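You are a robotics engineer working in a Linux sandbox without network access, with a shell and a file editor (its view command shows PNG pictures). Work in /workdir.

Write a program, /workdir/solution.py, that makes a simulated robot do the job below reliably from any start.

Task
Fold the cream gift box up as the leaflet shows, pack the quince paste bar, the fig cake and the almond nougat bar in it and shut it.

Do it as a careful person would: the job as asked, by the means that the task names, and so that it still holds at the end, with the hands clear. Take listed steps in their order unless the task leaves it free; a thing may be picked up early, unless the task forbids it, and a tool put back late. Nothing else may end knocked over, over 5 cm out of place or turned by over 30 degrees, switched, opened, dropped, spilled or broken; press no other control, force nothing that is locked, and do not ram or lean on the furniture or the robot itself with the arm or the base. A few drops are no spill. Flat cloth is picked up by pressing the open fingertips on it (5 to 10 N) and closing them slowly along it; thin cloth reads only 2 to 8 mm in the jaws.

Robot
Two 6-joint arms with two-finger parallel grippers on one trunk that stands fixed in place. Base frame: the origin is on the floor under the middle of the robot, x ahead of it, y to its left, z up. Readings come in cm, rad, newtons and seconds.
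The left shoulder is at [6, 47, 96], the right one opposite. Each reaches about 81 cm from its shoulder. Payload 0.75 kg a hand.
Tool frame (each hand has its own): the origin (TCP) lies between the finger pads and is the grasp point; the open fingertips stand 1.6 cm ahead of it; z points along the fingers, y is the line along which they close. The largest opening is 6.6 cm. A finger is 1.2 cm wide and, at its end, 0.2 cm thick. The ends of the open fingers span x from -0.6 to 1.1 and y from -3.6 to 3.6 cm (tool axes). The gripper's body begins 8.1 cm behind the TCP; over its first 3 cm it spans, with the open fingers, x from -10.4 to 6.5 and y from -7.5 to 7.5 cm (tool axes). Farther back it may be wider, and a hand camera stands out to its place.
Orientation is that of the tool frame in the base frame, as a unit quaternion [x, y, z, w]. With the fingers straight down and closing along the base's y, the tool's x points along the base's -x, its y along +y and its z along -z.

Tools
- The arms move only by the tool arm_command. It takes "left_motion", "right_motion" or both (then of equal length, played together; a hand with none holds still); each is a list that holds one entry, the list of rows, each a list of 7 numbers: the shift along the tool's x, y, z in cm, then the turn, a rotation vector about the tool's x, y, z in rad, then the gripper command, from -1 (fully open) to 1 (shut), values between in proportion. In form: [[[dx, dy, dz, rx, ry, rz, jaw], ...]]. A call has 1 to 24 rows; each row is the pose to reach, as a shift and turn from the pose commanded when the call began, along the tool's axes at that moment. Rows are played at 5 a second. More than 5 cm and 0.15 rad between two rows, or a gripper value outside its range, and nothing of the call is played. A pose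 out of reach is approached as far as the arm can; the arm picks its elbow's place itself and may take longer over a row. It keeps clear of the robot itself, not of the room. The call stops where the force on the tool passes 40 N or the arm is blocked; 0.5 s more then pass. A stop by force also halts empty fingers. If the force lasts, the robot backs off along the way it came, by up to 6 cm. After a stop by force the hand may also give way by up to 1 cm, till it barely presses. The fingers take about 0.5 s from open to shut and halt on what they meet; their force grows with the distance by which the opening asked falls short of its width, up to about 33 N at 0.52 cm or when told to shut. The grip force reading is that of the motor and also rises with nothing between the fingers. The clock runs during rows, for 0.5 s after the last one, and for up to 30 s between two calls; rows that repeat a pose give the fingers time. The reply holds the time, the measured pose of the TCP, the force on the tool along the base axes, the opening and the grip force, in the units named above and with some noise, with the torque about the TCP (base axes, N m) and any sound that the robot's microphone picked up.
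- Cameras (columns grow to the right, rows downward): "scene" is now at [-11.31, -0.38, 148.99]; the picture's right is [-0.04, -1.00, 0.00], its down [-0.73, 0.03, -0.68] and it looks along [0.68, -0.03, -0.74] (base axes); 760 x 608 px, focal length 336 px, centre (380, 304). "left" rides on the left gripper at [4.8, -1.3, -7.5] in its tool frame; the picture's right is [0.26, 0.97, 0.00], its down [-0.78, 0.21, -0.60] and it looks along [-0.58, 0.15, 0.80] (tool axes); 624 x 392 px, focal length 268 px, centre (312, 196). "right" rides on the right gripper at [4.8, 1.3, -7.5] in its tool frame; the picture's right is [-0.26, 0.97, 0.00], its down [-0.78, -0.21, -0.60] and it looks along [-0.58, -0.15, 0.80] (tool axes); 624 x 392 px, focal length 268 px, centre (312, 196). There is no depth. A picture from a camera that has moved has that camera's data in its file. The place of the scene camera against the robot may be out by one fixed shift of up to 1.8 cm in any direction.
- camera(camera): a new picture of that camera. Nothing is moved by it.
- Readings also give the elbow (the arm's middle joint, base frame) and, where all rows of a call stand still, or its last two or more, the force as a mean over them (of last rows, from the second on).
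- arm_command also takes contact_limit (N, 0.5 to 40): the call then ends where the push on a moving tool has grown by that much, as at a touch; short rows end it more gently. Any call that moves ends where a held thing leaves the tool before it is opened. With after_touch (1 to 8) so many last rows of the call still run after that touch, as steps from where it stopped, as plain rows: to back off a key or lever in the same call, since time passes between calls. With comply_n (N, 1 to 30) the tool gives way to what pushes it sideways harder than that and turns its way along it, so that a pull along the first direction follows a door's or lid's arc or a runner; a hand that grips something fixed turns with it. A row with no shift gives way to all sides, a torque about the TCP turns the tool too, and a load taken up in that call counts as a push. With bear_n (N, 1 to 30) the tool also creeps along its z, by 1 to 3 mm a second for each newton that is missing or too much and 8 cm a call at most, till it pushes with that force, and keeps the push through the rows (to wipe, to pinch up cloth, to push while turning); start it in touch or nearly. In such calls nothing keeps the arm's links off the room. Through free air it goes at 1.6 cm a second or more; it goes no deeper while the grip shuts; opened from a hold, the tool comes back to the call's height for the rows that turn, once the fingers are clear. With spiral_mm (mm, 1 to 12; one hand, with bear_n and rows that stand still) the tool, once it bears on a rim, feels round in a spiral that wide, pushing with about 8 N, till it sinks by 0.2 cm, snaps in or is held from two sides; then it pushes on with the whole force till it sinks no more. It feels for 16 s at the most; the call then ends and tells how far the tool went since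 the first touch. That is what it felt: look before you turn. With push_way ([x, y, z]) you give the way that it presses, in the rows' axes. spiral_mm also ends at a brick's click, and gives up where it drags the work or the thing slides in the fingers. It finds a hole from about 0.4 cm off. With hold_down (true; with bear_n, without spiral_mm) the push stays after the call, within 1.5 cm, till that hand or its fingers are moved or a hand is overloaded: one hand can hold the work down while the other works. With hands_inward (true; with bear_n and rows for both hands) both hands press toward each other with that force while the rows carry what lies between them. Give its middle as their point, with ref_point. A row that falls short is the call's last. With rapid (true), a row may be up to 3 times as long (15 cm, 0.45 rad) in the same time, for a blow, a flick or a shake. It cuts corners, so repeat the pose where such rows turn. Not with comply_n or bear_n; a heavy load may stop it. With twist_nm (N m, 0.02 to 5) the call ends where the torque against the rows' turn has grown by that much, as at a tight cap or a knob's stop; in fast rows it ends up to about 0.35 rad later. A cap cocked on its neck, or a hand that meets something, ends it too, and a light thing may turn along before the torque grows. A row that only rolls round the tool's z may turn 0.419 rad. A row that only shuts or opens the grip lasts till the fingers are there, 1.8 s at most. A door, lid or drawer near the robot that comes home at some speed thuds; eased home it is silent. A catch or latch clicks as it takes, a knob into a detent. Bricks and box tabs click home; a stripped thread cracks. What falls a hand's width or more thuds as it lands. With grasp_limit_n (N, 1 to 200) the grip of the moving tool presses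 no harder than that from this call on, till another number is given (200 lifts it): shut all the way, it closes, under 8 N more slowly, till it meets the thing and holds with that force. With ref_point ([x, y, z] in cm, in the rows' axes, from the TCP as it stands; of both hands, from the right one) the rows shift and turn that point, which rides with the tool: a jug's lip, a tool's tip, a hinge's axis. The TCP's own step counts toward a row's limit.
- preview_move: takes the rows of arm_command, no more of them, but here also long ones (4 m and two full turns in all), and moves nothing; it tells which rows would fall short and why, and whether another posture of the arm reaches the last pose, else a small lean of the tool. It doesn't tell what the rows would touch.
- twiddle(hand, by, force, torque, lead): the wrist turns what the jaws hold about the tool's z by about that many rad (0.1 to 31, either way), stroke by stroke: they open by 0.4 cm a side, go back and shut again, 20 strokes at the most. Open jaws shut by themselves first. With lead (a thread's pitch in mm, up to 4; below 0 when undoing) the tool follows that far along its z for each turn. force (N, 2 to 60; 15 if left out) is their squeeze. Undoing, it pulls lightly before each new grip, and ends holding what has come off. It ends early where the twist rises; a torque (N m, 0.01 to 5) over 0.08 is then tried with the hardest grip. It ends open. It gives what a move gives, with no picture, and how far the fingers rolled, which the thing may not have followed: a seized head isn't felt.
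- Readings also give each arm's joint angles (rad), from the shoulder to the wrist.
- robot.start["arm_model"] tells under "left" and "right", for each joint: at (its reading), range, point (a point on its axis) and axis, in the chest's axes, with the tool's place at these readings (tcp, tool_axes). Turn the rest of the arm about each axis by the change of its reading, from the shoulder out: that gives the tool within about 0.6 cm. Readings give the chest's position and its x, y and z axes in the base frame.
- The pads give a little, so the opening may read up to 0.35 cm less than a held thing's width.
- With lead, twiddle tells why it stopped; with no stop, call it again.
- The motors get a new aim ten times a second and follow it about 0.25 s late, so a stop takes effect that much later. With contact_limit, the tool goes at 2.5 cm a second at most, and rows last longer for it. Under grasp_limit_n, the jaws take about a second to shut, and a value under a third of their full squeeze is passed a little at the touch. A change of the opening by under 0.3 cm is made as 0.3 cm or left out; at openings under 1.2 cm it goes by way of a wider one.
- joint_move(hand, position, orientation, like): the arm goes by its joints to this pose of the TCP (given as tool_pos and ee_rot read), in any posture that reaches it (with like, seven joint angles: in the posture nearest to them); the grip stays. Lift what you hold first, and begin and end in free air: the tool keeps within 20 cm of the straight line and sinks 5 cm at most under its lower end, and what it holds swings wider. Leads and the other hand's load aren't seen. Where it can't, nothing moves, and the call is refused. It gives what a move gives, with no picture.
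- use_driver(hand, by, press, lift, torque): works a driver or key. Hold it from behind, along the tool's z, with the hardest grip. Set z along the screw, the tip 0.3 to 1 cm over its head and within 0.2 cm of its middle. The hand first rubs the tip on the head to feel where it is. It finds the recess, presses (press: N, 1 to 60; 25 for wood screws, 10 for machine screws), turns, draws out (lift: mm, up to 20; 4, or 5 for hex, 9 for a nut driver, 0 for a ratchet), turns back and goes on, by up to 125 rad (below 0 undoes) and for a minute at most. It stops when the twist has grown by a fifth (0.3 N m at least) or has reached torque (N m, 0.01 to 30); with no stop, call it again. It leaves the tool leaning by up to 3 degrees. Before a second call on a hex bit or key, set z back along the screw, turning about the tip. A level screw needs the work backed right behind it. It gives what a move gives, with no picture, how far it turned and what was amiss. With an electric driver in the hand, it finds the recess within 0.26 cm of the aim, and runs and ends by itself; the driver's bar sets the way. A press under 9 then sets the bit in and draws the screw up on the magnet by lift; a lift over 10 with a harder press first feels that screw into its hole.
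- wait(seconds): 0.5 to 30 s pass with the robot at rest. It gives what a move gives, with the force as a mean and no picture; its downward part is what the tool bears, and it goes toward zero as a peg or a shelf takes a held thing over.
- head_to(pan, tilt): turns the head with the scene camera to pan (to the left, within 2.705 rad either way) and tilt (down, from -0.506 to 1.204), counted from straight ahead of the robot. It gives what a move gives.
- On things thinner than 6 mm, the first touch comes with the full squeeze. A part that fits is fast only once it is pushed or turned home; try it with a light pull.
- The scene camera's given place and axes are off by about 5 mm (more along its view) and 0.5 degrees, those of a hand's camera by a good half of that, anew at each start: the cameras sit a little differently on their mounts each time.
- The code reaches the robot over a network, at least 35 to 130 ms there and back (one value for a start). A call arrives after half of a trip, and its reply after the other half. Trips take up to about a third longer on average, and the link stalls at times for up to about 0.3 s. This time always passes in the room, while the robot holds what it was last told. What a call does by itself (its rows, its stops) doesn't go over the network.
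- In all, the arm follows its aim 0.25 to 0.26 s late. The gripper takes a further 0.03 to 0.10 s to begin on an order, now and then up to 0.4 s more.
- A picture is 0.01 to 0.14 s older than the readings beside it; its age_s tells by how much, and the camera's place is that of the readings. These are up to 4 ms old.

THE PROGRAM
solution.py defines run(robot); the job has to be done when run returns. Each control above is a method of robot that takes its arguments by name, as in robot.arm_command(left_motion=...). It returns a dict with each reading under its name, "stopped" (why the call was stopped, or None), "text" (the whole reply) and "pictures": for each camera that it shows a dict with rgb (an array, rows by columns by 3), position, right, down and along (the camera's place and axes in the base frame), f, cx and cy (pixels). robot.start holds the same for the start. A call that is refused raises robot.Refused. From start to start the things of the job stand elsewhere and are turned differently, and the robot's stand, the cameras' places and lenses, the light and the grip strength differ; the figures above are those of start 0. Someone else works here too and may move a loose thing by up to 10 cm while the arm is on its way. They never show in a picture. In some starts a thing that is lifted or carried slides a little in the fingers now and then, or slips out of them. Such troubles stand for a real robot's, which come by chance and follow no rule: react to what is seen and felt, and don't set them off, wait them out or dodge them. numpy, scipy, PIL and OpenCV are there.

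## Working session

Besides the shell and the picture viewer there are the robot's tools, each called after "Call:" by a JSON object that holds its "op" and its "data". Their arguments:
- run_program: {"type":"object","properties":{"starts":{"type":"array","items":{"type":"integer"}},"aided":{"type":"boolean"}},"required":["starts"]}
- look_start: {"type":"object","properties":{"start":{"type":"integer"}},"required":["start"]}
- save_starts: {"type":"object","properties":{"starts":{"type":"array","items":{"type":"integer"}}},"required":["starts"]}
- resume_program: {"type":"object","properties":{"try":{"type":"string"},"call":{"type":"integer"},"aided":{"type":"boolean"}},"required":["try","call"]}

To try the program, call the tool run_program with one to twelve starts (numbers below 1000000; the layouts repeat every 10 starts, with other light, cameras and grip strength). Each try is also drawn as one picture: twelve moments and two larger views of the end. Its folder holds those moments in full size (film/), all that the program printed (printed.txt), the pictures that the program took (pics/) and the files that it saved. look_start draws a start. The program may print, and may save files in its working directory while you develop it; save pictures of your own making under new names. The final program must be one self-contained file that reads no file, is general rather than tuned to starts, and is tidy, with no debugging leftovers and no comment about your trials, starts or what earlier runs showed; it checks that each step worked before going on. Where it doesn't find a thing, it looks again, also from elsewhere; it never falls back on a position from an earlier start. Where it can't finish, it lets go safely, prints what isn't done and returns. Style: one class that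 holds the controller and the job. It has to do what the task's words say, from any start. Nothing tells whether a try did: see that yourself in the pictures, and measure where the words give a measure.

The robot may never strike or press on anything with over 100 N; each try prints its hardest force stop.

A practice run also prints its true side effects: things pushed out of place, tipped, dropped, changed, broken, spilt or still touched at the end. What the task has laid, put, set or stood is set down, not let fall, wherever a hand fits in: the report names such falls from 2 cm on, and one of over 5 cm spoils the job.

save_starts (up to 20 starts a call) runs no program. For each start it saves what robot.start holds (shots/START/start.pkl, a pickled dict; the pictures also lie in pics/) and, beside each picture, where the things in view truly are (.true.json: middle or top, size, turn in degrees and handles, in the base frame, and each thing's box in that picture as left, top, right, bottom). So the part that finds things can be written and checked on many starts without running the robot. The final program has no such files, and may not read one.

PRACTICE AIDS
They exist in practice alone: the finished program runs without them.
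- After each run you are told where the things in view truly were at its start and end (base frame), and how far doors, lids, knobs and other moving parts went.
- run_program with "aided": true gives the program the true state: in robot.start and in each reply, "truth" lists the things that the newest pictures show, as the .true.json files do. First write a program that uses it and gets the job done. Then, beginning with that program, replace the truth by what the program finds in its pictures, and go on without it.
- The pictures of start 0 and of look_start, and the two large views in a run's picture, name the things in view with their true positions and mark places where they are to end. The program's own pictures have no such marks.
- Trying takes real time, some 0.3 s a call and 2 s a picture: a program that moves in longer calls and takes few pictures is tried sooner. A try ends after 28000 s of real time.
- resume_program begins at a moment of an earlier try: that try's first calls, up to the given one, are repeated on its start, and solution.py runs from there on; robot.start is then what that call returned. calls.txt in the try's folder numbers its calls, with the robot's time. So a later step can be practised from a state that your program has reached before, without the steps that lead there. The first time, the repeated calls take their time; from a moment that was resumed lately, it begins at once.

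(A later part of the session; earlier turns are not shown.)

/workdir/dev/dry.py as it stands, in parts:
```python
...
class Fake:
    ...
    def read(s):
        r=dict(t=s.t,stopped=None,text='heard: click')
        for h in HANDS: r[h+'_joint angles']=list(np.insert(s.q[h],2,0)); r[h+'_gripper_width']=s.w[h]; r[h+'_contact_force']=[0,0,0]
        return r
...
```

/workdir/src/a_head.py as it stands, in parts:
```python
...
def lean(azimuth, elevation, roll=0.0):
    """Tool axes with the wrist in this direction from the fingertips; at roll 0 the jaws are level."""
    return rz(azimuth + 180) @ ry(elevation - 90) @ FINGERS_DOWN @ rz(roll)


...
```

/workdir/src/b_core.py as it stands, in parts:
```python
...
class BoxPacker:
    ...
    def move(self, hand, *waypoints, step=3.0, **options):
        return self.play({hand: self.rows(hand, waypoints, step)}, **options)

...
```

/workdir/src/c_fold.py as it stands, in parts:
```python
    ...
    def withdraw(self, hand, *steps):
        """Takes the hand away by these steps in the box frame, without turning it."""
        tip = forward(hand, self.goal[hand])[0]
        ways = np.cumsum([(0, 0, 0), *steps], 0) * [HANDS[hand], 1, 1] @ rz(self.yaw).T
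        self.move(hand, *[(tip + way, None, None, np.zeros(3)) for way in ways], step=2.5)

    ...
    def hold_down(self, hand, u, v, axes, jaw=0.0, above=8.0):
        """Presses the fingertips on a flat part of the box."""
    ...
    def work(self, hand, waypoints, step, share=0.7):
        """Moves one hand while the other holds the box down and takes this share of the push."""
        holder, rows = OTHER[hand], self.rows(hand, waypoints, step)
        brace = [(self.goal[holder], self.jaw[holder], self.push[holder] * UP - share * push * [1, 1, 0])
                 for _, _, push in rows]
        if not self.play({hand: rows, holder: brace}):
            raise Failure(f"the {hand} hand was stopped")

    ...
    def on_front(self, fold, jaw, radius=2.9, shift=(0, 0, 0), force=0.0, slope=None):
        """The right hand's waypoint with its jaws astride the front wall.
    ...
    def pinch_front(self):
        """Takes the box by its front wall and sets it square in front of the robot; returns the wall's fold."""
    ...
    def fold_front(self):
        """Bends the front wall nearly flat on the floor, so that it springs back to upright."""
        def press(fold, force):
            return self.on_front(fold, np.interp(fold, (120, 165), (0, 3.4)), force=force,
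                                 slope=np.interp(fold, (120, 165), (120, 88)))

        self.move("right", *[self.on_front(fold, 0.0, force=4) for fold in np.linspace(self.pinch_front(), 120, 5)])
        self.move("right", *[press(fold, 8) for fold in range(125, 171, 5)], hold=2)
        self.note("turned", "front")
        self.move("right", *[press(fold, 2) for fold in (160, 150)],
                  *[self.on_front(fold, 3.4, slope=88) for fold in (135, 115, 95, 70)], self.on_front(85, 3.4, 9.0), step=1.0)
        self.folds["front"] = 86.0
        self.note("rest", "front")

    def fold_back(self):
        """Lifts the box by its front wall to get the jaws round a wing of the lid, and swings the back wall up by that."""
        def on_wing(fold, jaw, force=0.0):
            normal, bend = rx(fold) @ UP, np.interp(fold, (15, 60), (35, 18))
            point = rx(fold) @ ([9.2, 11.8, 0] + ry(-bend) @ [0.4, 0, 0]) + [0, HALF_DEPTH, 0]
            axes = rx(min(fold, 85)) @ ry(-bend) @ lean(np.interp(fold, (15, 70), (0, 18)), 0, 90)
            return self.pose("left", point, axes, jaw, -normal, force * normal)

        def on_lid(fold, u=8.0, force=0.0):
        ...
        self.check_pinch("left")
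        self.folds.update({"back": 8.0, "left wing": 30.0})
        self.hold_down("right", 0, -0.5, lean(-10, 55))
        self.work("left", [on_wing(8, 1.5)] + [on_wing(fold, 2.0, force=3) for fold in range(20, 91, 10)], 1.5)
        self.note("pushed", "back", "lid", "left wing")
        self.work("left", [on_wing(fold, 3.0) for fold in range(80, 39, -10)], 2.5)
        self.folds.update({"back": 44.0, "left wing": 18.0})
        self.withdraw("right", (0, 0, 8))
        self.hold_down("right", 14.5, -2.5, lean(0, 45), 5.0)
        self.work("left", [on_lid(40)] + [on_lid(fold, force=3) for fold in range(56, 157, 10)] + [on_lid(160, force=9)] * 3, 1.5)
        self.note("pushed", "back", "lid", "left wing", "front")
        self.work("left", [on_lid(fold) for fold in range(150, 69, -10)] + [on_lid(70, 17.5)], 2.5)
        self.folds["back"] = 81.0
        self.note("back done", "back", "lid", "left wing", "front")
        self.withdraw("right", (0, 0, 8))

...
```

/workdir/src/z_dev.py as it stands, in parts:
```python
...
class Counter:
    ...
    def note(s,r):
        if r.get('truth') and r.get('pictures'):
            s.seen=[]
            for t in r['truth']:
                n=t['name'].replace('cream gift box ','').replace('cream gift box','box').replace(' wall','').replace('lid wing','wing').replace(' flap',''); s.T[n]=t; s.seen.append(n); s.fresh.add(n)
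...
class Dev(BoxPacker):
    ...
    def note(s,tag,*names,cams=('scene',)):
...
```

```bash
cd /workdir && cat src/d_pack.py src/e_shut.py src/f_job.py src/z_dev.py; cat dev/s22.py dev/full.py dev/mk.py
```

```text
    # ----------------------------------------------------------------------------------- packets

    def see_packet(self, name, view, near=(42.0, 0.0), span=58.0):
        """The packet's x, y and yaw, or None."""
        pose, top = self.camera_pose(view), self.origin[2] + PACKET[2]
        score, place = match_packet(view, pose, name, np.array([*near[:2], top]), span, 0.5, range(0, 180, 15))
        if score > 0.6:
            score, place = match_packet(view, pose, name, np.array([*place[:2], top]), 1.0, 0.1,
                                        place[2] + np.arange(-15, 16, 1.5))
        return place if score > 0.82 else None

    def find_packets(self):
        """Finds the packets with the scene camera; for one that is hidden, the hands go and look as well."""
        found = {}
        for spot in (None, (27, -42), (38, -22), (48, -36), (24, -26)):
            if spot:
                self.fly({hand: (*self.room_pose(hand, (*spot, 25), -165, 80), OPEN) for hand in HANDS})
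            for camera in ("scene", *HANDS) if spot else ("scene",):
                view = self.take(camera)
                places = {name: self.see_packet(name, view) for name in WRAPPERS if name not in found}
                found.update({name: place for name, place in places.items() if place is not None})
                if len(found) == len(WRAPPERS):
                    return found
        raise Failure(" and ".join(f"the {name}" for name in WRAPPERS if name not in found) + " cannot be found")

    def has_room(self, tip, axes):
        """Whether the hand keeps off the robot's stand and the leaflet."""
        x, y, z = (tip + (HAND_CORNERS - TIP) @ axes.T).T
        return not (((x < STAND[0] + 1.5) & (z < STAND[1] + 1.5)) | ((x > self.far - 1.5) & (abs(y) < 30))).any()

    def plan_carry(self, hand, place, target, holds, into_box):
        """Waypoints from the packet's place to the target, with the first of these holds that the arm can keep."""
        start, end = (np.array([*point[:2], self.origin[2] + 0.8]) for point in (place, target))
        beside = self.pose(hand, np.array([23.0, 0.0, 0.8]), np.eye(3))[0]
        least = wrap(target[2] - place[2], 180)
        for hold, turn in itertools.product(holds, sorted((least, least - 180, least + 180), key=abs)[:2]):
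            way = [(start + part * ((beside if into_box else end) - start) + 2.5 * UP,
                    rz(target[2] - (1 - part) * turn) @ hold) for part in np.linspace(0, 1, 6)]
            if into_box:
                way += [(beside + 6.9 * UP, way[-1][1]), (end + 6.9 * UP, way[-1][1])]
            way = [(start, way[0][1]), *way, (end + CARD * into_box * UP, way[-1][1])]
            try:
                q = np.array([inverse(hand, tip + z * UP, axes) for tip, axes in way for z in (0, 9)])
            except OutOfReach:
                continue
            if (abs(np.diff(q, axis=0)).max() < 1.0 and abs(q[:, 5]).max() < 2.8 and q[:, 1].max() < 1.12
                    and q[:, 4].min() > 0.25 and all(self.has_room(tip, axes) for tip, axes in way)):
                return way
        raise OutOfReach(f"the {hand} hand has no way to carry a packet there")

    def pick(self, hand, name, place, axes):
        """Looks at the packet from close by and takes it gently by its long sides; False if it is not there."""
        def over(height):
            return np.array([*place[:2], self.origin[2] + height])

        self.fly({hand: (over(12), axes, OPEN)})
        for _ in range(4):
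            self.move(hand, (over(5), axes, OPEN), step=2.0, settle=True)
            seen = self.see_packet(name, self.take(hand), place, 7.0)
            if seen is None or abs(wrap(seen[2] - place[2], 180)) > 12:
                break
            axes, shift, place = rz(wrap(seen[2] - place[2], 180)) @ axes, np.hypot(*(seen - place)[:2]), seen
            if shift < 1.2:
                self.move(hand, (over(3), axes), (over(0.8),), step=1.0, settle=True)
                self.move(hand, (None, None, 0.0), hold=7, grasp_limit_n=3.5)
                if abs(self.width(hand) - PACKET[1]) < 0.6:
                    return True
                break
        self.move(hand, (None, None, OPEN), (forward(hand, self.goal[hand])[0] + 9 * UP,), grasp_limit_n=200)
        return False

    def carry(self, name, place, target, holds, into_box=False):
        """Takes a packet from its place to the target (x, y, yaw); False if it did not get there."""
        hand = "left" if place[1] > 0 else "right"
        way = self.plan_carry(hand, place, target, holds, into_box)
        if not self.pick(hand, name, place, way[0][1]):
            return False
        tip, down = forward(hand, self.goal[hand])[0], way[-1][0]
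        held = (self.move(hand, (tip + 2.5 * UP,), *way[2:-1], step=2.0, settle=True) and self.width(hand) > PACKET[1] - 0.6
                and self.move(hand, (down + 1.5 * UP,), step=1.0, settle=True) and self.move(hand, (down,), step=0.5, hold=1))
        self.move(hand, (None, None, PACKET[1] + 0.6), hold=2)
        self.move(hand, (forward(hand, self.goal[hand])[0] + 9 * UP,), step=2.0)
        self.move(hand, (None, None, OPEN), grasp_limit_n=200)
        return held

    def clear_room(self):
        """Lays the packets out of the way of the hands and of the blank, turned so that they can be carried into the box."""
        holds = [rz(flip) @ rx(tilt) @ ry(slant) @ FINGERS_DOWN for tilt in (0, 10, -10, 20, -20)
                 for slant in (0, 15, -15, 30, -30) for flip in (0, 180)]
        for _ in range(9):
            places = self.find_packets()
            astray = [name for name, (x, y, yaw) in places.items()
                      if not (len(self.latched) == 2 and self.holds(places[name])) and not (42 < abs(y) < 52 and 31 < x < 59 and abs(wrap(yaw - np.copysign(50, y), 180)) < 20)]
            if not astray:
                return places
            name = astray[0]
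            spots = [np.array([x, *np.copysign((46, 50), places[name][1])]) for x in range(34, 57)]
            target = min(spots, key=lambda spot: abs(spot[0] - places[name][0]) + 100 * sum(
                max(0, 11 - np.hypot(*(spot - place)[:2])) for other, place in places.items() if other != name))
            self.carry(name, places[name], target, holds)
            self.park()
        raise Failure("the packets could not be laid out of the way")

    def in_box(self, place):
        """A place on the table as u and v in the box frame."""
        return (rz(-self.yaw) @ np.array([*(place - self.origin)[:2], 0.0]))[:2]

    def holds(self, place):
        return (abs(self.in_box(place)) < (9.5, 5.5)).all()

    def pack(self):
        """Lays the packets side by side in the box."""
        for _ in range(9):
            self.park()
            places = self.clear_room()
            self.locate(self.take("scene"))
            packed = {name: self.in_box(place) for name, place in places.items() if self.holds(place)}
            if len(packed) == len(places):
                return
            name = max(set(places) - set(packed), key=lambda name: places[name][1])
            slot = next(u for u in SLOTS if all(abs(u - other[0]) > 2.7 for other in packed.values()))
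            target = np.array([*self.at([slot, 0.35, 0])[:2], self.yaw + 90])
            self.carry(name, places[name], target, [rz(-90) @ lean(-90, 75, 180)], into_box=True)
            self.withdraw("left" if places[name][1] > 0 else "right", (16, -3, 2))
        raise Failure("the packets could not all be packed")

    # ---------------------------------------------------------------------------------- shutting

    def on_lid(self, hand, fold, point, axes, jaw=0.0, finger=(0, 0, 0), push=(0, 0, 0)):
        """A waypoint that rides on the lid: point and axes are counted from its hinge, with the lid upright."""
        return self.pose(hand, LID_HINGE + rx(fold) @ point, rx(fold) @ axes, jaw, rx(fold) @ finger, push)

    def hold_lid(self, hand):
        """Pinches the upright lid from the side, across a wing that still lies in its plane."""
        def at(u, jaw, force=0.0):
            return self.on_lid(hand, 0, [u, -0.15, 7.6], lean(0, 12, 180), jaw, push=-force * UP)

        self.arrive({hand: at(17, OPEN)})
        self.confirm()
        self.move(hand, at(6.5, OPEN), step=1.5, settle=True)
        self.move(hand, at(6.5, 0.0), hold=3)
        self.check_pinch(hand)
        self.move(hand, at(6.5, 0.0, 12))
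        self.note("held %.2f" % self.width(hand), "lid", "left wing")

    def on_flap(self, hand, crease, outward, axes, fold, radius, force=0.0):
        """The waypoint with the front finger on the back of a flap of the lid, and the other one behind the lid."""
        normal = cosd(fold) * FRONT - sind(fold) * outward
        point = crease + radius * (cosd(fold) * outward + sind(fold) * FRONT) - 0.3 * normal
        return self.on_lid(hand, 0, point, axes, np.clip(1.2 - point[1], 0, OPEN), FRONT, force * normal)

    def fold_tuck(self, hand):
        """Creases the tuck flap by pushing it forward from behind."""
        def at(fold, radius, force=0.0):
            return self.on_flap(hand, np.array([-2.0, -0.3, 11.17]), UP, lean(0, 55), fold, radius, force)

        self.arrive({hand: at(-22, 7.0)})
        self.work(hand, [at(-30, 4.6), at(-10, 4.3)] + [at(fold, 4.4, 8) for fold in range(0, 31, 15)], 0.5, 1.3)
        self.note("30", "lid", "tuck")
        self.work(hand, [at(fold, 4.3, 7) for fold in range(45, 76, 15)], 0.5, 1.3)
        self.note("75", "lid", "tuck")
        self.work(hand, [at(fold, 4.0, 7) for fold in range(90, 121, 15)], 0.5)
        self.note("120", "lid", "tuck")
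        self.work(hand, [at(fold, 4.0) for fold in (105, 80, 55)] + [at(35, 7.0)], 1.5)
        self.folds["tuck"] = 57.0
        self.note("rest", "lid", "tuck")

    def fold_wing(self, hand):
        """Pushes a wing forward from behind and keeps it pinched flat against the lid."""
        def at(fold, radius=3.6, force=0.0):
            return self.on_flap(hand, np.array([9.2, 0, 7.2]), np.array([1, 0, 0]), lean(0, 20, 180), fold, radius, force)

        self.arrive({hand: at(-18, 8.0)})
        self.work(hand, [at(-30), at(-5)] + [at(fold, force=4) for fold in range(0, 166, 15)], 0.7)
        self.work(hand, [(*at(178, 3.0)[:2], 0.0, np.zeros(3))] * 4, 0.6)
        self.folds[f"{hand} wing"] = 172.0
        self.note("flat %.2f" % self.width(hand), "lid", f"{hand} wing", "tuck")
        self.check_pinch(hand, 2)
        self.move(hand, (None, None, None, -12 * UP))

    def let_go_lid(self, hand):
        """Opens the jaws that hold the lid's edge a little and draws them out to the side."""
        tip, axes = forward(hand, self.goal[hand])
        self.move(hand, *[(tip - back * axes[:, 2], axes, jaw, np.zeros(3))
                          for back, jaw in ((0, 1.8), (0, 1.8), (3, 2.2), (6, 3.0), (11, 3.0))], step=1.0)

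    def on_wing(self, hand, fold, push):
        """The waypoint with a flat wing and the lid between the jaws."""
        return self.on_lid(hand, fold, [6.2, -0.15, 7.2], lean(0, 20, 180), push=push)

    def lower_lid(self):
        """Swings the lid half shut with both wings held flat, so that they come down inside the side walls."""
        self.move_both({hand: [self.on_wing(hand, fold, -8 * UP) for fold in range(0, 46, 5)] for hand in HANDS}, step=1.0)
        self.folds["lid"] = 45.0
        self.note("half", "lid", "tuck")
        self.let_go_lid("right")
        self.folds["right wing"] = 88.0
        self.note("right out", "lid", "right wing")

    def tuck_in(self):
        """The left hand lowers the lid while the right one holds the tuck flap in, so that it passes behind the front wall."""
        axes = lean(-85, 47)

        def on_tuck(lid, fold, radius=3.2, force=0.0):
            normal = rx(lid + fold) @ FRONT
            point = LID_HINGE + rx(lid) @ [-3.0, 0, 11.17] + rx(lid + fold) @ [0, 0.45, radius]
            return self.pose("right", point, axes, push=force * normal)

        def on_top(lid, above=0.0, force=0.0):
            return self.pose("right", LID_HINGE + rx(lid) @ [0, 0.5 + above, 9.6], axes, push=-force * UP)

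        def both(steps):
            self.move_both({"right": [on_tuck(lid, fold, np.interp(lid, (60, 71), (3.2, 2.6)), 7) for lid, fold in steps],
                            "left": [self.on_wing("left", lid, -5 * UP - 5 * rx(lid + fold) @ FRONT) for lid, fold in steps]},
                           step=9.0)

        self.arrive({"right": on_tuck(45, 15, 5.5)})
        self.move("right", on_tuck(45, 30, 3.6), on_tuck(45, 50), step=0.8)
        self.note("touch", "lid", "tuck")
        both([(45, fold) for fold in range(55, 121, 5)])
        self.note("bent", "lid", "tuck")
        both([(lid, 120) for lid in range(47, 62, 2)])
        self.note("61", "lid", "tuck")
        both([(lid, 120) for lid in range(62, 71)])
        self.note("70", "lid", "tuck")
        self.move_both({"right": [on_tuck(70, 100, 2.4), on_tuck(70, 65, 2.2), on_tuck(70, 10, 2.0), on_top(70, 1.8), on_top(70)],
                        "left": [self.on_wing("left", 70, -5 * UP)]}, step=0.8)
        self.note("on top", "lid", "tuck")
        self.let_go_lid("left")
        self.note("left out", "lid", "tuck", "left wing")
        self.move("right", on_top(80, force=4), on_top(90, force=4), step=0.4)
        self.note("90", "lid", "tuck")
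        self.move("right", on_top(90, force=18), hold=2)
        self.note("home", "lid", "tuck")
        self.withdraw("right", (0, 0, 3), (0, 0, 6))
        self.folds.update({"lid": 90.0, "tuck": 90.0, "left wing": 90.0})
        self.note("free", "lid", "tuck", "left wing", "right wing")

    def shut(self):
        self.hold_lid("left")
        self.fold_tuck("right")
        self.fold_wing("right")
        self.let_go_lid("left")
        self.fold_wing("left")
        self.lower_lid()
        self.mark("half")
        self.tuck_in()
        self.withdraw("left", (4, 0, 8))

    # --------------------------------------------------------------------------------------- job

    def back_off(self):
        """Lets go of whatever the hands touch and draws them back along their fingers, then upward."""
        paths = {}
        for hand in HANDS:
            self.resync(hand)
            tip, axes = self.where(hand)
            jaw = min(self.width(hand) + 1.5, OPEN)
            for back in (8, 5, 2, 0):
                try:
                    paths[hand] = self.rows(hand, [(tip, axes, jaw), (tip,), (tip - back * axes[:, 2],),
                                                   (tip - back * axes[:, 2] + back * UP,)], 1.5)
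                    break
                except OutOfReach:
                    continue
        self.play(paths, grasp_limit_n=200)

    def achieve(self, goal, done, step, *creases):
        """Does a step, looks at these creases and repeats the step until the goal is reached."""
        for _ in range(2):
            if done():
                return
            try:
                step()
            except Failure as trouble:
                print(f"{goal}: {trouble}")
                self.back_off()
            self.inspect(*creases)
            self.mark(goal)
        if not done():
            raise Failure(f"{goal} is not done")

    def bend(self, goal, least, step, *creases):
        self.achieve(goal, lambda: all(self.folds.get(name, 0) > least for name in creases), step, *creases)

    def fold_up(self):
        self.bend("raising the front wall", 22, self.raise_front, "front")
        self.bend("folding the front wall", 54, self.fold_front, "front")
        self.bend("folding the back wall", 50, self.fold_back, "back")
        for hand in HANDS:
            self.bend(f"folding the {hand} ears", 45, lambda: self.fold_ears(hand), f"{hand} front ear", f"{hand} back ear")
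        for hand in HANDS:
            self.bend(f"raising the {hand} side", 22, lambda: self.raise_side(hand), f"{hand} outer")
            self.achieve(f"latching the {hand} side", lambda: hand in self.latched, lambda: self.close_side(hand),
                         f"{hand} outer", "front", "back")


import os, pickle, base64, time, traceback
np.set_printoptions(precision=2,suppress=True,linewidth=200)
def short(n): return n.replace('right ','R').replace('left ','L').replace('front ear','fe').replace('back ear','be')
class Counter:
    def __init__(s,r,n): s.r=r; s.n=n; s.start=r.start; s.Refused=r.Refused; s.T={}; s.seen=[]; s.fresh=set(); s.f=open('log.txt','w'); s.note(r.start)
    def note(s,r):
        if r.get('truth') and r.get('pictures'):
            s.seen=[]
            for t in r['truth']:
                n=t['name'].replace('cream gift box ','').replace('cream gift box','box').replace(' wall','').replace('lid wing','wing').replace(' flap',''); s.T[n]=t; s.seen.append(n); s.fresh.add(n)
    def __getattr__(s,k):
        def f(**kw):
            s.n+=1; r=getattr(s.r,k)(**kw)
            if k!='camera': s.fresh=set()
            s.note(r)
            extra=[l for l in r.get('text','').split('\n') if l.strip() and not l.startswith(('stops so','t:','left_','right_','chest','head','left joints','right joints','truth'))]
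            if k!='camera' and (extra or r.get('stopped')): print(f'   #{s.n} TEXT',str(extra)[:300],file=s.f); s.f.flush()
            return r
        return f
class Dev(BoxPacker):
    def log(s,*a): print(f"#{s.robot.n} {s.reading['t']:.0f}s",*a,file=s.robot.f); s.robot.f.flush()
    def mark(s,name):
        name=name.replace('the ','').replace(' ','_')
        while os.path.exists(f'state_{name}.pkl') and not getattr(s,'dry',0): name+='+'
        st={k:v for k,v in s.__dict__.items() if k not in('robot','reading','dry','VERB','note') and not callable(v)}
        pickle.dump((s.robot.n,st),open(f'state_{name}.pkl','wb')); s.log('MARK',name)
    def truth(s,tag='',cam='scene',take=True):
        if take: s.take(cam)
        T=s.robot.T
        if 'box' in T:
            b=T['box']; s.log('TRUE',tag,b['centre'],b['yaw'],b['tilt'],{n:round(T[n]['now']) for n in s.robot.seen if 'now' in T[n] and abs(T[n]['now'])>1.5})
    def note(s,tag,*names,cams=('scene',)):
        for c in cams: s.robot.camera(camera=c)
        T=s.robot.T
        def derive():
            b=T.get('box',{})
            for w,sg in (('front',-1),('back',1)):
                if w in s.robot.fresh or not b or b['centre']==0: continue
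                es=[]
                for h in HANDS:
                    n=f'{h} {w} ear'
                    if n in s.robot.fresh:
                        v=sg*(rz(-b['yaw'])@(np.array(T[n]['centre'])-b['centre']))[1]-5.75; bb=2.75*sind(T[n]['now'])
                        es.append(np.degrees(np.arccos(np.clip(v/np.hypot(2.68,bb),-1,1))-np.arctan2(bb,2.68)))
                if es: T[w]={'now':np.mean(es)+0.0,'derived':1}; s.robot.fresh.add(w)
        for c in HANDS:
            if any(n not in s.robot.fresh for n in names): derive()
            if any(n not in s.robot.fresh for n in names): s.robot.camera(camera=c)
        derive(); b=T.get('box',{})
        s.log('  ',tag,' '.join(short(n)+':'+(('~' if 'derived' in T[n] else '')+str(round(T[n]['now'])) if n in s.robot.fresh else '?') for n in names),'box',b.get('centre'),b.get('yaw'),*(['tilt',b['tilt']] if b.get('tilt') else []),'F',np.int32(rz(-s.yaw)@s.reading['left_contact_force']),np.int32(rz(-s.yaw)@s.reading['right_contact_force']))
    def confirm(s):
        try: super().confirm()
        except Failure: s.truth('MOVED bare %.2f'%s.bare,take=False); raise
        if s.bare>0.06: s.report('confirm bare %.2f'%s.bare,())
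    def keep(s,views,names):
        if getattr(s,'dry',0): return
        st={k:s.__dict__[k] for k in('origin','yaw','folds','offset','mount_error','far')}
        pickle.dump(([{k:(np.uint8(v.clip(0,255)) if k in('red','green','blue','card','wood') else v) for k,v in w.items()} for w in views],names,st,{n:s.robot.T[n] for n in s.robot.fresh}),open(f'insp_{s.robot.n}.pkl','wb'))
    def inspect(s,*names): super().inspect(*names); s.report('INSPECT',names)
    def report(s,tag,free):
        T=s.robot.T; b=T.get('box')
        if b and b['centre']!=0: s.log('  ',tag,'at',s.origin[:2].round(1),'err',s.origin[:2]-b['centre'][:2],round(s.yaw-b['yaw'],1),' '.join(f"{short(k)}:{s.folds.get(k,0):.0f}/{round(T[k]['now']) if k in s.robot.fresh else '?'}" for k in s.folds if k in free or k in s.robot.fresh and abs(T[k]['now']-s.folds[k])>7))
    VERB=False; DATA=[]
    def play(s,paths,**k):
        ok=super().play(paths,**k)
        for h in paths: s.DATA.append((h,s.aim[h].copy(),s.joints(h),s.reading[h+'_contact_force'],s.reading.get(h+'_torque'),s.push[h]))
        return ok
    def work(s,h,*a,**k):
        super().work(h,*a,**k)
        if s.VERB:
            t,R=s.where(h); g,G=forward(h,s.goal[h]); B=rz(-s.yaw)
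            s.log('      w goal',B@(g-s.origin),'err',B@(t-g),'rot',np.round(B@np.degrees(to_rotvec(R@G.T)),1),'push',np.round(B@s.push[h]),'F',np.round(B@s.reading[h+'_contact_force']),'holder err',B@(s.where(OTHER[h])[0]-forward(OTHER[h],s.goal[OTHER[h]])[0]),np.round(B@s.reading[OTHER[h]+'_contact_force']))
    def see_packet(s,name,view,*a):
        p=super().see_packet(name,view,*a); t=s.robot.T.get(name)
        if p is None: s.log('   see',name[:3],view['camera'],'None',t and t['centre'])
        elif t and a: s.log('   see',name[:3],view['camera'],'err',p[:2]-t['centre'][:2],round(wrap(p[2]-t['yaw'],180),1))
        return p
    def pick(s,hand,name,*a):
        ok=super().pick(hand,name,*a); s.log('pick',name[:3],ok,'width',s.width(hand),'grip',s.reading.get(hand+'_grip_force')); return ok
    def carry(s,name,place,target,*a,**k):
        ok=super().carry(name,place,target,*a,**k); s.robot.camera(camera='scene'); t=s.robot.T.get(name,{}); s.log('carry',name[:3],ok,place,'->',target,'true',t.get('centre'),t.get('yaw'),t.get('tilt')); return ok
    def tipbox(s,h): return rz(-s.yaw)@(s.where(h)[0]-s.origin)
    def calibrate(s):
        t=time.process_time(); fit=super().calibrate()
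        s.log('CAL n',{c:sum(x['camera']==c for x in s.sightings) for c in s.mount_error},'chi %.2f max %.1f'%(np.sqrt(np.mean(fit.fun[30:]**2)),abs(fit.fun).max()),'box',s.origin,round(s.yaw,1),'cpu %.1f'%(time.process_time()-t))
        s.truth('cal',take=False)
    def drag(s,points,middle,turn):
        s.log('DRAG from',s.origin[:2],round(s.yaw),'turn %.0f'%turn,'to',middle[:2],{h:p[:2].tolist() for h,p in points.items()},'far',s.far); super().drag(points,middle,turn)
def run(robot):
    n,st=pickle.loads(base64.b64decode(STATE)) if STATE else (0,{})
    b=Dev(Counter(robot,n)); b.__dict__.update(st); b.VERB=False
    b.__dict__.setdefault('latched',set())
    import builtins; globals()['print']=lambda *a,**k: builtins.print(*a,**k) if k else b.log('PRINT',*a)
    try: script(b)
    except Exception: b.log('FAILED',traceback.format_exc()[-700:])
def script(b):
    b.fold_front(); b.inspect('front'); b.mark('front'); b.fold_back(); b.inspect('back','front'); b.mark('back')
    b.fold_ears('left'); b.inspect('left front ear','left back ear'); b.fold_ears('right'); b.inspect('right front ear','right back ear','front','back'); b.mark('ears')
    b.raise_side('left'); b.inspect('left outer','front','back'); b.mark('up'); b.close_side('left'); b.inspect('left outer','front','back'); b.mark('one')
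def script(b):
    b.prepare(); b.mark('ready'); b.fold_up(); b.pack(); b.mark('packed'); b.inspect('lid'); b.shut(); b.inspect('lid','tuck'); b.park(); b.note('END','lid','tuck','left wing','right wing')
# usage: mk.py script.py [run state]
import sys,glob,base64,pickle
parts=sorted(glob.glob('/workdir/src/[a-z]_*.py')); st=''
if len(sys.argv)>2:
    d=glob.glob('/workdir/runs/'+sys.argv[2]+'*')[0]; raw=open(f'{d}/state_{sys.argv[3]}.pkl','rb').read(); st=base64.b64encode(raw).decode(); print(d.split('/')[-1],'call',pickle.loads(raw)[0])
src=''.join(open(p).read() for p in parts)+f'\nSTATE={st!r}\n'+open(sys.argv[1]).read()
compile(src,'solution.py','exec'); open('/workdir/solution.py','w').write(src)
```

```bash
cd /workdir && sed -i 's/self.hold_down("right", 14.5, -2.5, lean(0, 45), 5.0)/self.hold_down("right", 15.0, -1.8, lean(0, 45), 5.0)/' src/c_fold.py && python3 dev/mk.py dev/s22.py 058_start8 raising_front_wall && PARKED=2 python3 dev/dry.py 2>&1 | tail -40; cat dev/logs.sh; cat dev/dry.py
```

```text
058_start8 call 124
#153 fold_back 8 L.f+|left wing:0.1@5 L.f+|lid:0.5@7
#157 fold_back 6 R.f-|front:-0.5@5 R.f+|front:0.0@5
#162 fold_back/release_front 1 R.f-|front:-0.3@0 R.f+|front:-0.1@0
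#167 fold_back 17 L.f+|left wing:-0.3@1
#176 fold_back/hold_down 4 R.f+|right front ear:-0.2@3 R.f+|right outer:0.8@3 R.f-|right outer:0.8@3
#177 fold_back/hold_down 6 R.f+|right front ear:-0.3@1 R.f-|right outer:-0.0@1 R.f+|right outer:-0.0@1 R.f-|right top:0.1@1 R.f+|right top:0.1@1 R.f-|right inner:0.5@1
#179 fold_back 30 L.f+|lid:-0.4@3 L.f+|left wing:-0.5@3
#187 fold_back/withdraw 8 R.f+|right front ear:-0.3@1 R.f-|right outer:-0.0@1 R.f+|right outer:-0.0@1 R.f-|right top:0.1@1 R.f+|right top:0.1@1 R.f-|right inner:0.5@1
#194 fold_ears/hold_down 4 R.f+|right front ear:0.4@3 R.f-|right outer:0.8@3 R.f+|right outer:0.8@3
#195 fold_ears/hold_down 6 R.f-|right outer:-0.0@1 R.f+|right outer:-0.0@1 R.f+|right front ear:0.2@1 R.f-|right top:0.6@1 R.f+|right top:0.6@1
#200 fold_ears 28 L.f-|left back ear:-0.4@5 L.f+|left back ear:-0.4@7 L.d405|left wing:-0.7@27 L.f+|left wing:-0.0@27 L.rail|left wing:0.4@27 L.f+|back:0.8@27
#204 fold_ears 7 L.d405|left wing:0.4@1
#207 fold_ears 28 L.f+|left front ear:-0.3@5 L.f-|left front ear:-0.4@7 L.d405|left wing:-0.0@19 L.f+|left back ear:0.6@21 L.f-|front:0.4@27 L.cam|left front ear:0.5@27
#211 fold_ears 7 L.d405|left wing:0.3@1 L.f+|left back ear:0.6@1
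#212 fold_ears/withdraw 8 R.f-|right outer:-0.0@1 R.f+|right outer:-0.0@1 R.f+|right front ear:0.2@1 R.f-|right top:0.6@1 R.f+|right top:0.6@1
#220 fold_ears/hold_down 6 L.f+|left outer:0.1@1 L.f-|left outer:0.1@1 L.f-|left top:0.6@1 L.f+|left top:0.6@1
#225 fold_ears 28 R.f+|right back ear:-0.4@5 R.f-|right back ear:-0.4@7 R.d405|right wing:0.0@27 R.f-|right wing:0.5@27 R.rail|right wing:0.6@27 R.f-|back:0.8@27
#232 fold_ears 28 R.f-|right front ear:-0.3@9 R.f+|right front ear:-0.4@9 R.f-|right back ear:0.6@21 R.cam|right front ear:0.4@27 R.f+|front:0.4@27
#236 fold_ears 7 R.f-|right back ear:0.6@1 R.f+|right front ear:0.8@1
#237 fold_ears/withdraw 8 L.f+|left outer:0.1@1 L.f-|left outer:0.1@1 L.f+|left top:0.6@1 L.f-|left top:0.6@1
#246 hold_floor/hold_down 6 JOINT|right:pitch0.27,tw0.44,roll2.17,sh0.66@0
#250 raise_side/prise 3 L.f+|left inner:0.7@2
#251 raise_side/prise 14 L.f+|left inner:-0.1@9 L.f-|left inner:0.7@3 L.f-|left top:0.7@9 L.f-|left outer:0.8@9
#261 raise_side 11 L.f+|left inner:-0.2@7
#267 raise_side/withdraw 8 JOINT|right:pitch0.27,tw0.44,roll2.31,sh0.66@0
#278 hold_floor/hold_down 6 JOINT|right:pitch0.27,tw0.44,roll2.17,sh0.66@0
#282 close_side/roll_side 14 L.f-|left inner:-0.2@7 L.f+|left inner:-1.1@13 L.f+|left top:-0.1@13 L.f+|left outer:0.0@13
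#286 close_side/roll_side 9 L.f+|left inner:-0.6@1 L.f+|left top:0.1@1 L.f+|left outer:0.2@1
#287 close_side/roll_side 1 L.f+|left top:0.8@0
#291 close_side/lock_side 6 L.f-|left inner:-0.4@3 L.f-|left top:0.7@1
#295 close_side/lock_side 13 L.f-|left inner:-1.2@12 L.f+|left top:0.4@12 L.f+|left outer:0.5@12
#299 close_side/lock_side 2 L.f-|left inner:-1.1@1 L.f+|left outer:-0.3@1 L.f+|left top:-0.3@1 L.f+|left inner:0.1@1 L.f+|left front ear:0.1@1 L.f+|left back ear:0.7@1
#300 close_side/lock_side 1 L.f-|left inner:-1.0@0 L.f+|left top:-0.9@0 L.f+|left outer:-0.9@0 L.f+|left inner:-0.5@0 L.f+|left front ear:-0.5@0 L.f-|left front ear:-0.2@0
#304 close_side/lock_side 2 L.f-|left inner:-1.0@1 L.f+|left outer:-0.8@1 L.f+|left top:-0.8@1 L.f+|left front ear:-0.4@1 L.f+|left inner:-0.3@1 L.f-|left front ear:-0.0@1
#305 close_side/lock_side 1 L.f-|left inner:-1.0@0 L.f+|left outer:-0.8@0 L.f+|left top:-0.8@0 L.f+|left front ear:-0.4@0 L.f+|left inner:-0.3@0 L.f-|left front ear:-0.0@0
#309 close_side/lock_side 3 L.f-|left inner:-1.1@2 L.f+|left top:-0.8@1 L.f+|left outer:-0.8@1 L.f+|left front ear:-0.4@1 L.f+|left inner:-0.3@1 L.f-|left front ear:-0.0@1
#313 close_side/lock_side 3 L.f-|left inner:-1.1@1 L.f+|left outer:0.2@1 L.f+|left top:0.2@1 L.f+|left front ear:0.6@1 L.f+|left inner:0.7@1 L.f+|left back ear:0.7@1
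#314 close_side/lock_side 5 L.f-|left inner:-0.4@1
#318 close_side/withdraw 8 JOINT|right:pitch0.27,tw0.44,roll2.38,sh0.66@0
dry ok, calls 198 time 272
# usage: logs.sh [prefix] [grep pattern]
p=${1:-$(ls /workdir/runs | tail -1 | cut -c1-3)}; [ "$p" = "-" ] && p=$(ls /workdir/runs | tail -1 | cut -c1-3)
for d in /workdir/runs/${p}_*; do echo "== $(basename $d)"; grep -E "${2:-.}" $d/log.txt | cut -c1-260; done
# dry run: perfect kinematic robot, no vision
import sys,json,os,pickle
os.makedirs('/tmp/dry',exist_ok=True); src=open('/workdir/solution.py').read(); os.chdir('/tmp/dry'); exec(src)
class Fake:
    class Refused(Exception): pass
    def __init__(s,st):
        s.q={h:st['aim'][h]+JOINT_SAG for h in HANDS}; s.cmd={h:forward(h,st['aim'][h]) for h in HANDS}; s.w=dict(st['jaw']); s.t=0; s.start=s.read()
        s.pics=pickle.load(open('/workdir/shots/7/start.pkl','rb'))['pictures']
    def read(s):
        r=dict(t=s.t,stopped=None,text='heard: click')
        for h in HANDS: r[h+'_joint angles']=list(np.insert(s.q[h],2,0)); r[h+'_gripper_width']=s.w[h]; r[h+'_contact_force']=[0,0,0]
        return r
    def arm_command(s,left_motion=None,right_motion=None,**kw):
        for h,m in (('left',left_motion),('right',right_motion)):
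            if not m: continue
            rows=np.array([[0]*7]+m[0],float); n=len(m[0])
            d=np.linalg.norm(np.diff(rows[:,:3],axis=0),axis=1).max(); a=max((Rotation.from_rotvec(x[3:6]).inv()*Rotation.from_rotvec(y[3:6])).magnitude() for x,y in zip(rows,rows[1:]))
            if d>5 or a>0.15: print('ROW TOO LONG',h,round(d,1),round(a,3),[f.name+str(f.lineno) for f in traceback.extract_stack()[-6:-2]])
            t,A=s.cmd[h]; B=A@from_rotvec(rows[-1,3:6]); s.cmd[h]=(t-A@TIP+A@rows[-1,:3]+B@TIP,B); s.w[h]=(1-rows[-1,6])*3.3; s.q[h]=BOX[0].goal[h]-BOX[0].offset[h]
        s.t+=n*0.2+0.6; return s.read()
    def wait(s,seconds): return s.read()
    def camera(s,camera): return {'pictures':s.pics}
n,st=pickle.loads(base64.b64decode(STATE)); b=Dev(Counter(Fake(st),n)); b.__dict__.update(st); BOX=[b]; b.dry=True
b.confirm=lambda *a,**k:999; b.check_pinch=lambda *a:0; b.inspect=lambda *a:b.arrive({h:b.pose(h,ASIDE,lean(0,85),OPEN) for h in HANDS}); b.track=lambda *a,**k:999; b.take=lambda c:{'camera':c}; b.locate=lambda *a,**k:999; b.robot.T['box']=dict(centre=0,yaw=0,tilt=0)
PK={'quince paste bar':np.array([36.7,33.9,75.]),'fig cake':np.array([46.9,31.6,27.]),'almond nougat bar':np.array([30,-37.5,9.])}
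if os.environ.get('PARKED'): PK={'quince paste bar':np.array([36.,46,0.]),'fig cake':np.array([48,46,0.]),'almond nougat bar':np.array([30,-46,0.])}
if os.environ.get('PARKED')=='2': PK={'quince paste bar':np.array([30.,46,50.]),'fig cake':np.array([54,46,50.]),'almond nougat bar':np.array([42,-46,-50.])}
b.see_packet=lambda name,*a:PK[name]; carry0=b.carry; width0=b.width
def carry(name,place,target,*a,**k):
    b.width=lambda h:4.1; r=carry0(name,place,target,*a,**k); b.width=width0; PK[name]=target; return r
b.carry=carry
exec(open('/workdir/dev/hand.py').read()); FR=[]; play0=b.play; SHOW=eval(sys.argv[1]) if len(sys.argv)>1 else []
def play(paths,**k):
    n=max(map(len,paths.values())); worst={}; st=[f for f in traceback.extract_stack() if f.name not in('play','move','move_both','fly','work','<module>','script')]
    for i in sorted(set(list(range(1,n,2))+[n-1])):
        hands={h:(*forward(h,paths[h][min(i,len(paths[h])-1)][0]),paths[h][min(i,len(paths[h])-1)][1]) if h in paths else (*forward(h,b.goal[h]),b.jaw[h]) for h in HANDS}
        for key,v in tight(clearances(hands,b.origin,b.yaw,b.folds,b.far)).items():
            if key[0][2]=='f' and key[1][:2]!='R.' and (key[0][0]=='L' and 'left' not in paths or key[0][0]=='R' and 'right' not in paths or key[1] in('table','floor') and v>-0.15 or len(paths)==2 and np.linalg.norm(paths['left' if key[0][0]=='L' else 'right'][0][2])>12): continue
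            if v<worst.get(key,(9,))[0]: worst[key]=(v,i)
    for h,pa in paths.items():
        Q=np.array([r[0] for r in pa])
        if np.ptp(Q,axis=0).max()>1e-6 and (Q[:,4].min()<0.27 or abs(Q[:,[3,5]]).max()>2.85 or Q[:,1].max()>1.1): worst[('JOINT',h)]=(f'pitch{Q[:,4].min():.2f},tw{abs(Q[:,3]).max():.2f},roll{abs(Q[:,5]).max():.2f},sh{Q[:,1].max():.2f}',0)
    if os.environ.get('ONLY'): worst={k:v for k,v in worst.items() if __import__('re').search(os.environ['ONLY'],k[0]+'|'+k[1])}
    r=play0(paths,**k)
    if b.robot.n in SHOW: FR.append(draw(hands,b.origin,b.yaw,b.folds,str(b.robot.n)))
    if worst: print('#%d'%b.robot.n,'/'.join(f.name for f in st[-2:]),n,' '.join(f'{a}|{c}:{v}@{i}' for (a,c),(v,i) in list(worst.items())[:6]))
    return r
if os.environ.get('CHECK','1')=='1': b.play=play
try: script(b)
finally:
    if FR: cv2.imwrite('/workdir/v/b.png',np.vstack(FR))
print('dry ok, calls',b.robot.n-n,'time',round(b.reading['t']))
```

```bash
cd /workdir && sed -i 's/self.hold_down("right", 15.0, -1.8, lean(0, 45), 5.0)/self.hold_down("right", 14.5, -1.5, lean(0, 45), 3.4)/' src/c_fold.py && python3 dev/mk.py dev/s22.py 058_start8 raising_front_wall && PARKED=2 python3 dev/dry.py 2>&1 | head -9
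```

```text
058_start8 call 124
#127 fold_front/pinch_front 2 R.f+|front:0.3@1 R.f-|front:0.4@1
#137 fold_front 19 R.f+|front:0.7@11
#144 fold_back/pinch_front 2 R.f-|front:-0.2@1 R.f+|front:-0.2@1
#148 fold_back/pinch_front 1 R.f+|front:-0.2@0 R.f-|front:-0.1@0
#149 fold_back 5 R.f-|front:0.7@1 R.f+|front:0.7@1
#153 fold_back 8 L.f+|left wing:0.1@5 L.f+|lid:0.5@7
#157 fold_back 6 R.f-|front:-0.5@5 R.f+|front:0.0@5
#162 fold_back/release_front 1 R.f-|front:-0.3@0 R.f+|front:-0.1@0
#167 fold_back 17 L.f+|left wing:-0.3@1
```

Call:
{"op": "resume_program", "data": {"try": "058_start8", "call": 124, "aided": true}}

```text
start 8: the program ran to its end; ended at 488 s after 191 calls; force stops 2, the hardest at 40 N; side effects: none; picture: runs/060_start8/film.png
truly, at the start (base frame, cm): cream gift box middle [35.8, -1.9, 74.1], turned -126.0 degrees; quince paste bar middle [28.2, 29.0, 75.0], turned -36.0 degrees; cream gift box inside top [36.2, -2.1, 74.3], turned -126.0 degrees; fig cake middle [62.7, 31.8, 75.0], turned -33.0 degrees; almond nougat bar middle [37.6, -28.0, 75.0], turned 18.0 degrees; cream gift box right back ear middle [35.2, -16.9, 74.1], turned to 0.0 degrees (shut 90.0, open 0.0); cream gift box right lid wing middle [43.0, -20.7, 74.1], turned to 0.0 degrees (shut 90.0, open 0.0); cream gift box back wall middle [42.7, -6.8, 74.1], turned to -0.0 degrees (shut 90.0, open 0.0); cream gift box right outer wall middle [28.3, -12.4, 74.1], turned to -0.0 degrees (shut 90.0, open 0.0); cream gift box lid middle [49.4, -11.6, 74.1], turned to -0.0 degrees (shut 90.0, open 0.0); cream gift box right wall top middle [26.5, -14.9, 74.1], turned to 0.0 degrees (shut 90.0, open 0.0); cream gift box right inner wall middle [24.8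, -17.2, 74.1], turned to 0.0 degrees (shut 90.0, open 0.0); cream gift box left inner wall middle [46.9, 13.5, 74.1], turned to 0.0 degrees (shut 90.0, open 0.0); cream gift box left wall top middle [45.2, 11.1, 74.1], turned to 0.0 degrees (shut 90.0, open 0.0); cream gift box tuck flap middle [55.7, -16.2, 74.1], turned to -0.0 degrees (shut 90.0, open 0.0); cream gift box left front ear middle [36.4, 13.1, 74.1], turned to -0.0 degrees (shut 90.0, open 0.0)
truly, at the end (base frame, cm): cream gift box middle [36.5, 0.1, 74.1], turned -87.0 degrees; quince paste bar middle [33.8, 45.8, 75.0], turned 50.0 degrees; cream gift box inside top [36.9, 0.1, 74.3], turned -87.0 degrees; fig cake middle [55.8, 45.5, 75.0], turned -130.0 degrees; almond nougat bar middle [37.6, -46.3, 75.0], turned -50.0 degrees; cream gift box left wall top middle [35.8, 12.1, 79.3], turned to 76.4 degrees (shut 90.0, open 0.0); cream gift box left inner wall middle [36.0, 9.7, 81.0], turned to 0.4 degrees (shut 90.0, open 0.0); cream gift box right inner wall middle [37.7, -18.8, 74.2], turned to 0.4 degrees (shut 90.0, open 0.0); cream gift box left outer wall middle [35.8, 11.4, 76.6], turned to 68.4 degrees (shut 90.0, open 0.0); cream gift box left front ear middle [30.1, 9.3, 77.7], turned to 100.5 degrees (shut 90.0, open 0.0); cream gift box right front ear middle [31.3, -11.0, 77.6], turned to 73.1 degrees (shut 90.0, open 0.0); cream gift box right wall top middle [37.5, -15.9, 74.2], turned to 0.4 degrees (shut 90.0, open 0.0); cream gift box left lid wing middle [47.1, 11.8, 83.7], turned to 17.7 degrees (shut 90.0, open 0.0); cream gift box right outer wall middle [37.3, -12.9, 74.2], turned to 0.3 degrees (shut 90.0, open 0.0); cream gift box right back ear middle [42.3, -10.1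, 77.6], turned to 77.3 degrees (shut 90.0, open 0.0); cream gift box left back ear middle [41.1, 9.9, 77.6], turned to 102.0 degrees (shut 90.0, open 0.0)
truly, parts that move: cream gift box right back ear turns from 90 (shut) to 0 (open) degrees: 0 at the start, -15.9 to 152.2 on the way, 77.3 at the end; cream gift box right lid wing turns from 90 (shut) to 0 (open) degrees: 0 at the start, 0 to 0.2 on the way, 0.2 at the end; cream gift box back wall turns from 90 (shut) to 0 (open) degrees: -0 at the start, -0 to 82.1 on the way, 55.3 at the end; cream gift box right outer wall turns from 90 (shut) to 0 (open) degrees: -0 at the start, -5.2 to 0.6 on the way, 0.3 at the end; cream gift box lid turns from 90 (shut) to 0 (open) degrees: -0 at the start, -0 to 15.1 on the way, 3 at the end; cream gift box right wall top turns from 90 (shut) to 0 (open) degrees: 0 at the start, -0.1 to 4.2 on the way, 0.4 at the end; cream gift box right inner wall turns from 90 (shut) to 0 (open) degrees: 0 at the start, 0 to 0.4 on the way, 0.4 at the end; cream gift box left inner wall turns from 90 (shut) to 0 (open) degrees: 0 at the start, -26.9 to 36.8 on the way, 0.4 at the end
```

```bash
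cd /workdir && sh dev/logs.sh
```

```text
== 060_start8
#129 193s    pinched 0.26 front:74 box [37.9, -0.3, 74.2] -92.0 F [-3 -4  0] [-3  2 -2]
#133 199s    turned front:59 box [41.8, -0.4, 74.1] -90.0 F [-2 -3  0] [ 3 -3 11]
#135 204s    rest front:55 box [41.7, -0.5, 74.2] -90.0 F [-2 -1  0] [-7  5 -3]
#139 206s    INSPECT at [42.2 -0.2] err [0.45 0.3 ] 0.4 front:57/55
#139 206s MARK front
#144 212s    pinched 0.20 front:76 box [41.0, -0.8, 74.4] -90.0 tilt 2 F [5 4 0] [-7  4 -6]
#151 225s    under front:59 back:1 Lwing:1 box [36.9, -0.3, 82.1] -91.0 tilt 19 F [ -5 -10   3] [-1  1 -3]
#154 228s    pinched 0.20 front:79 back:4 Lwing:34 box [37.0, -0.2, 74.5] -90.0 tilt 2 F [ 5 12 -1] [ 7 -4  2]
#162 240s    pushed back:82 lid:8 Lwing:26 box [37.2, -0.3, 74.1] -90.0 F [ 4 12 -8] [ 3 -4 19]
#173 260s    pushed back:~143 lid:15 Lwing:18 front:58 box [36.2, -0.1, 74.1] -86.0 F [-5  1 22] [-1 -1 17]
#177 264s    back done back:~77 lid:? Lwing:18 front:~58 box [36.2, -0.1, 74.2] -86.0 F [ 3  8 -6] [-1  0 14]
#184 272s    INSPECT at [36.7  0.1] err [0.45 0.21] -0.1 front:59/? back:78/?
#184 272s MARK back
#196 294s    pushed back:71 Lbe:152 box [36.2, -0.1, 74.1] -86.0 F [-5 -5  4] [ 2 -6 21]
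#201 304s    pushed front:55 Lfe:153 box [36.2, -0.1, 74.1] -86.0 F [-4 -3  5] [ 3 -6 22]
#209 314s    INSPECT at [36.5  0.3] err [0.22 0.28] -0.2 Lbe:74/77 Lfe:78/78
#221 335s    pushed back:69 Rbe:152 box [36.3, -0.1, 74.1] -86.0 F [-3 -3 20] [ 4 -6  4]
#226 346s    pushed front:45 Rfe:145 box [36.3, 0.0, 75.1] -86.0 tilt 5 F [-3  0 20] [4 2 1]
#234 355s    INSPECT at [36.9  0. ] err [0.47 0.14] -0.0 Rfe:78/73 front:45/? back:71/? Rbe:79/77
#234 355s MARK ears
#250 389s    prised Louter:0 Ltop:-1 Linner:13 box [36.4, -0.2, 74.1] -86.0 F [ 6  6 -4] [-1  0 16]
#257 402s    up Louter:82 Ltop:8 Linner:25 Lfe:83 Lbe:86 front:44 back:69 box [36.4, -0.2, 74.1] -86.0 F [-6 -4  4] [ 0  1 19]
#267 419s    INSPECT at [36.9 -0.1] err [0.48 0.12] -0.1 front:46/? back:70/? Louter:46/38
#267 419s MARK up
#279 444s    upright [-12.28  -0.77   5.57] Louter:90 Ltop:2 Linner:16 front:44 back:69 box [36.5, -0.1, 74.1] -86.0 F [-2  0 -5] [ 6 -2 25]
#282 447s    level [-11.32  -1.24   5.33] Louter:107 Ltop:3 Linner:16 front:46 back:64 box [36.5, -0.1, 74.1] -86.0 F [-3 -3  9] [ 7 -5 23]
#284 449s    top [-10.85  -1.41   5.76] Louter:113 Ltop:6 Linner:16 front:46 back:58 box [36.5, -0.1, 74.1] -86.0 F [-5 -8 23] [ 6 -4 23]
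#286 452s    astride Louter:123 Ltop:91 Linner:12 front:44 back:44 box [36.5, -0.1, 74.1] -86.0 F [ 6 -1 19] [ 6 -4 24]
#289 455s    squeezed 1.52 Louter:113 Ltop:142 Linner:-27 front:43 back:51 box [36.5, 0.0, 74.1] -86.0 F [ 5 -2 15] [ 6 -4 23]
#292 458s    gripped 1.85 [-8.42 -1.12  3.99] Louter:112 Ltop:125 Linner:-8 front:43 back:51 box [36.5, 0.1, 74.1] -86.0 F [ 4 -1 14] [ 6 -4 23]
#294 460s    slid 2.24 [-8.36 -1.07  3.63] Louter:112 Ltop:127 Linner:-11 front:43 back:51 box [36.5, 0.1, 74.1] -86.0 F [ 2 -1 32] [ 6 -4 23]
#297 463s    gripped 2.18 [-8.67 -1.12  3.6 ] Louter:107 Ltop:129 Linner:-4 front:43 back:52 box [36.5, 0.1, 74.1] -86.0 F [8 1 9] [ 6 -4 24]
   #298 TEXT ['stopped in row 7 (left hand): the force on the tool passed its limit at 40 N (the readings are from after the stop); the commanded pose is now the measured one']
#299 465s    slid 2.24 [-8.72 -1.07  3.51] Louter:107 Ltop:136 Linner:-11 front:43 back:52 box [36.5, 0.1, 74.1] -86.0 F [-2 -1  3] [0 0 2]
#302 470s    gripped 2.54 [-8.63 -0.99  3.26] Louter:107 Ltop:132 Linner:-7 front:43 back:52 box [36.5, 0.1, 74.1] -86.0 F [-5 -6 18] [0 0 0]
   #303 TEXT ['stopped in row 6 (left hand): the force on the tool passed its limit at 40 N (the readings are from after the stop); the commanded pose is now the measured one']
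#304 472s    slid 2.54 [-8.73 -0.99  3.18] Louter:107 Ltop:134 Linner:-9 front:43 back:52 box [36.5, 0.1, 74.1] -86.0 F [-2 -1  2] [ 0 -1  0]
#307 475s    released Louter:68 Ltop:76 Linner:0 front:44 back:55 box [36.5, 0.1, 74.1] -87.0 F [ 0  0 -5] [ 0 -1  0]
#315 488s    INSPECT at [37.   0.2] err [0.5  0.14] 0.7 front:45/? back:56/? Lbe:89/102 Lfe:89/100 Louter:66/68 Linner:98/0
#315 488s MARK one
```

```bash
cd /workdir && python3 - <<'E'
import re
p='src/c_fold.py'; s=open(p).read()
old=s[s.index('        self.move("right", *[self.on_front(fold, 0.0, force=4) for fold in np.linspace(self.pinch_front(), 120, 5)])'):s.index('    def fold_back(self):')]
new='''        self.folds["front"] = self.pinch_front()
        self.hold_down("left", 14.0, 2.5, lean(0, 45), 3.4)
        self.work("right", [self.on_front(fold, 0.0, force=4) for fold in np.linspace(self.folds["front"], 120, 5)], 3.0)
        self.note("120", "front")
        self.work("right", [press(fold, 8) for fold in range(125, 171, 5)] + [press(172, 12)] * 2, 3.0)
        self.note("turned", "front")
        self.work("right", [press(fold, 2) for fold in (160, 150)]
                  + [self.on_front(fold, 3.4, slope=88) for fold in (135, 115, 95, 70)] + [self.on_front(85, 3.4, 9.0)], 1.0)
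        self.folds["front"] = 88.0
        self.withdraw("left", (0, 0, 8))
        self.note("rest", "front")

'''
s=s.replace(old,new); open(p,'w').write(s)
E
python3 dev/mk.py dev/s22.py 058_start8 raising_front_wall && PARKED=2 python3 dev/dry.py 2>&1 | head -12
```

```text
058_start8 call 124
#127 fold_front/pinch_front 2 R.f+|front:0.3@1 R.f-|front:0.4@1
#136 fold_front/hold_down 6 L.f-|left outer:0.1@1 L.f+|left outer:0.1@1 L.f+|left top:0.6@1 L.f-|left top:0.6@1
#137 fold_front 9 R.f+|front:-0.6@1 R.f-|front:0.1@1
#145 fold_front 19 R.f+|front:-0.2@11
#146 fold_front/withdraw 8 L.f-|left outer:0.1@1 L.f+|left outer:0.1@1 L.f-|left top:0.6@1 L.f+|left top:0.6@1
#155 fold_back/pinch_front 2 R.f+|front:-0.2@1 R.f-|front:-0.1@1
#159 fold_back/pinch_front 1 R.f-|front:-0.2@0 R.f+|front:-0.1@0
#160 fold_back 5 R.f-|front:0.7@1 R.f+|front:0.7@1
#164 fold_back 8 L.f+|left wing:0.1@5 L.f+|lid:0.5@7
#168 fold_back 6 R.f-|front:-0.6@5 R.f+|front:0.1@5
#173 fold_back/release_front 1 R.f-|front:-0.5@0 R.f+|front:0.0@0
#177 fold_back/hold_down 6 R.cam|right front ear:0.7@1
```

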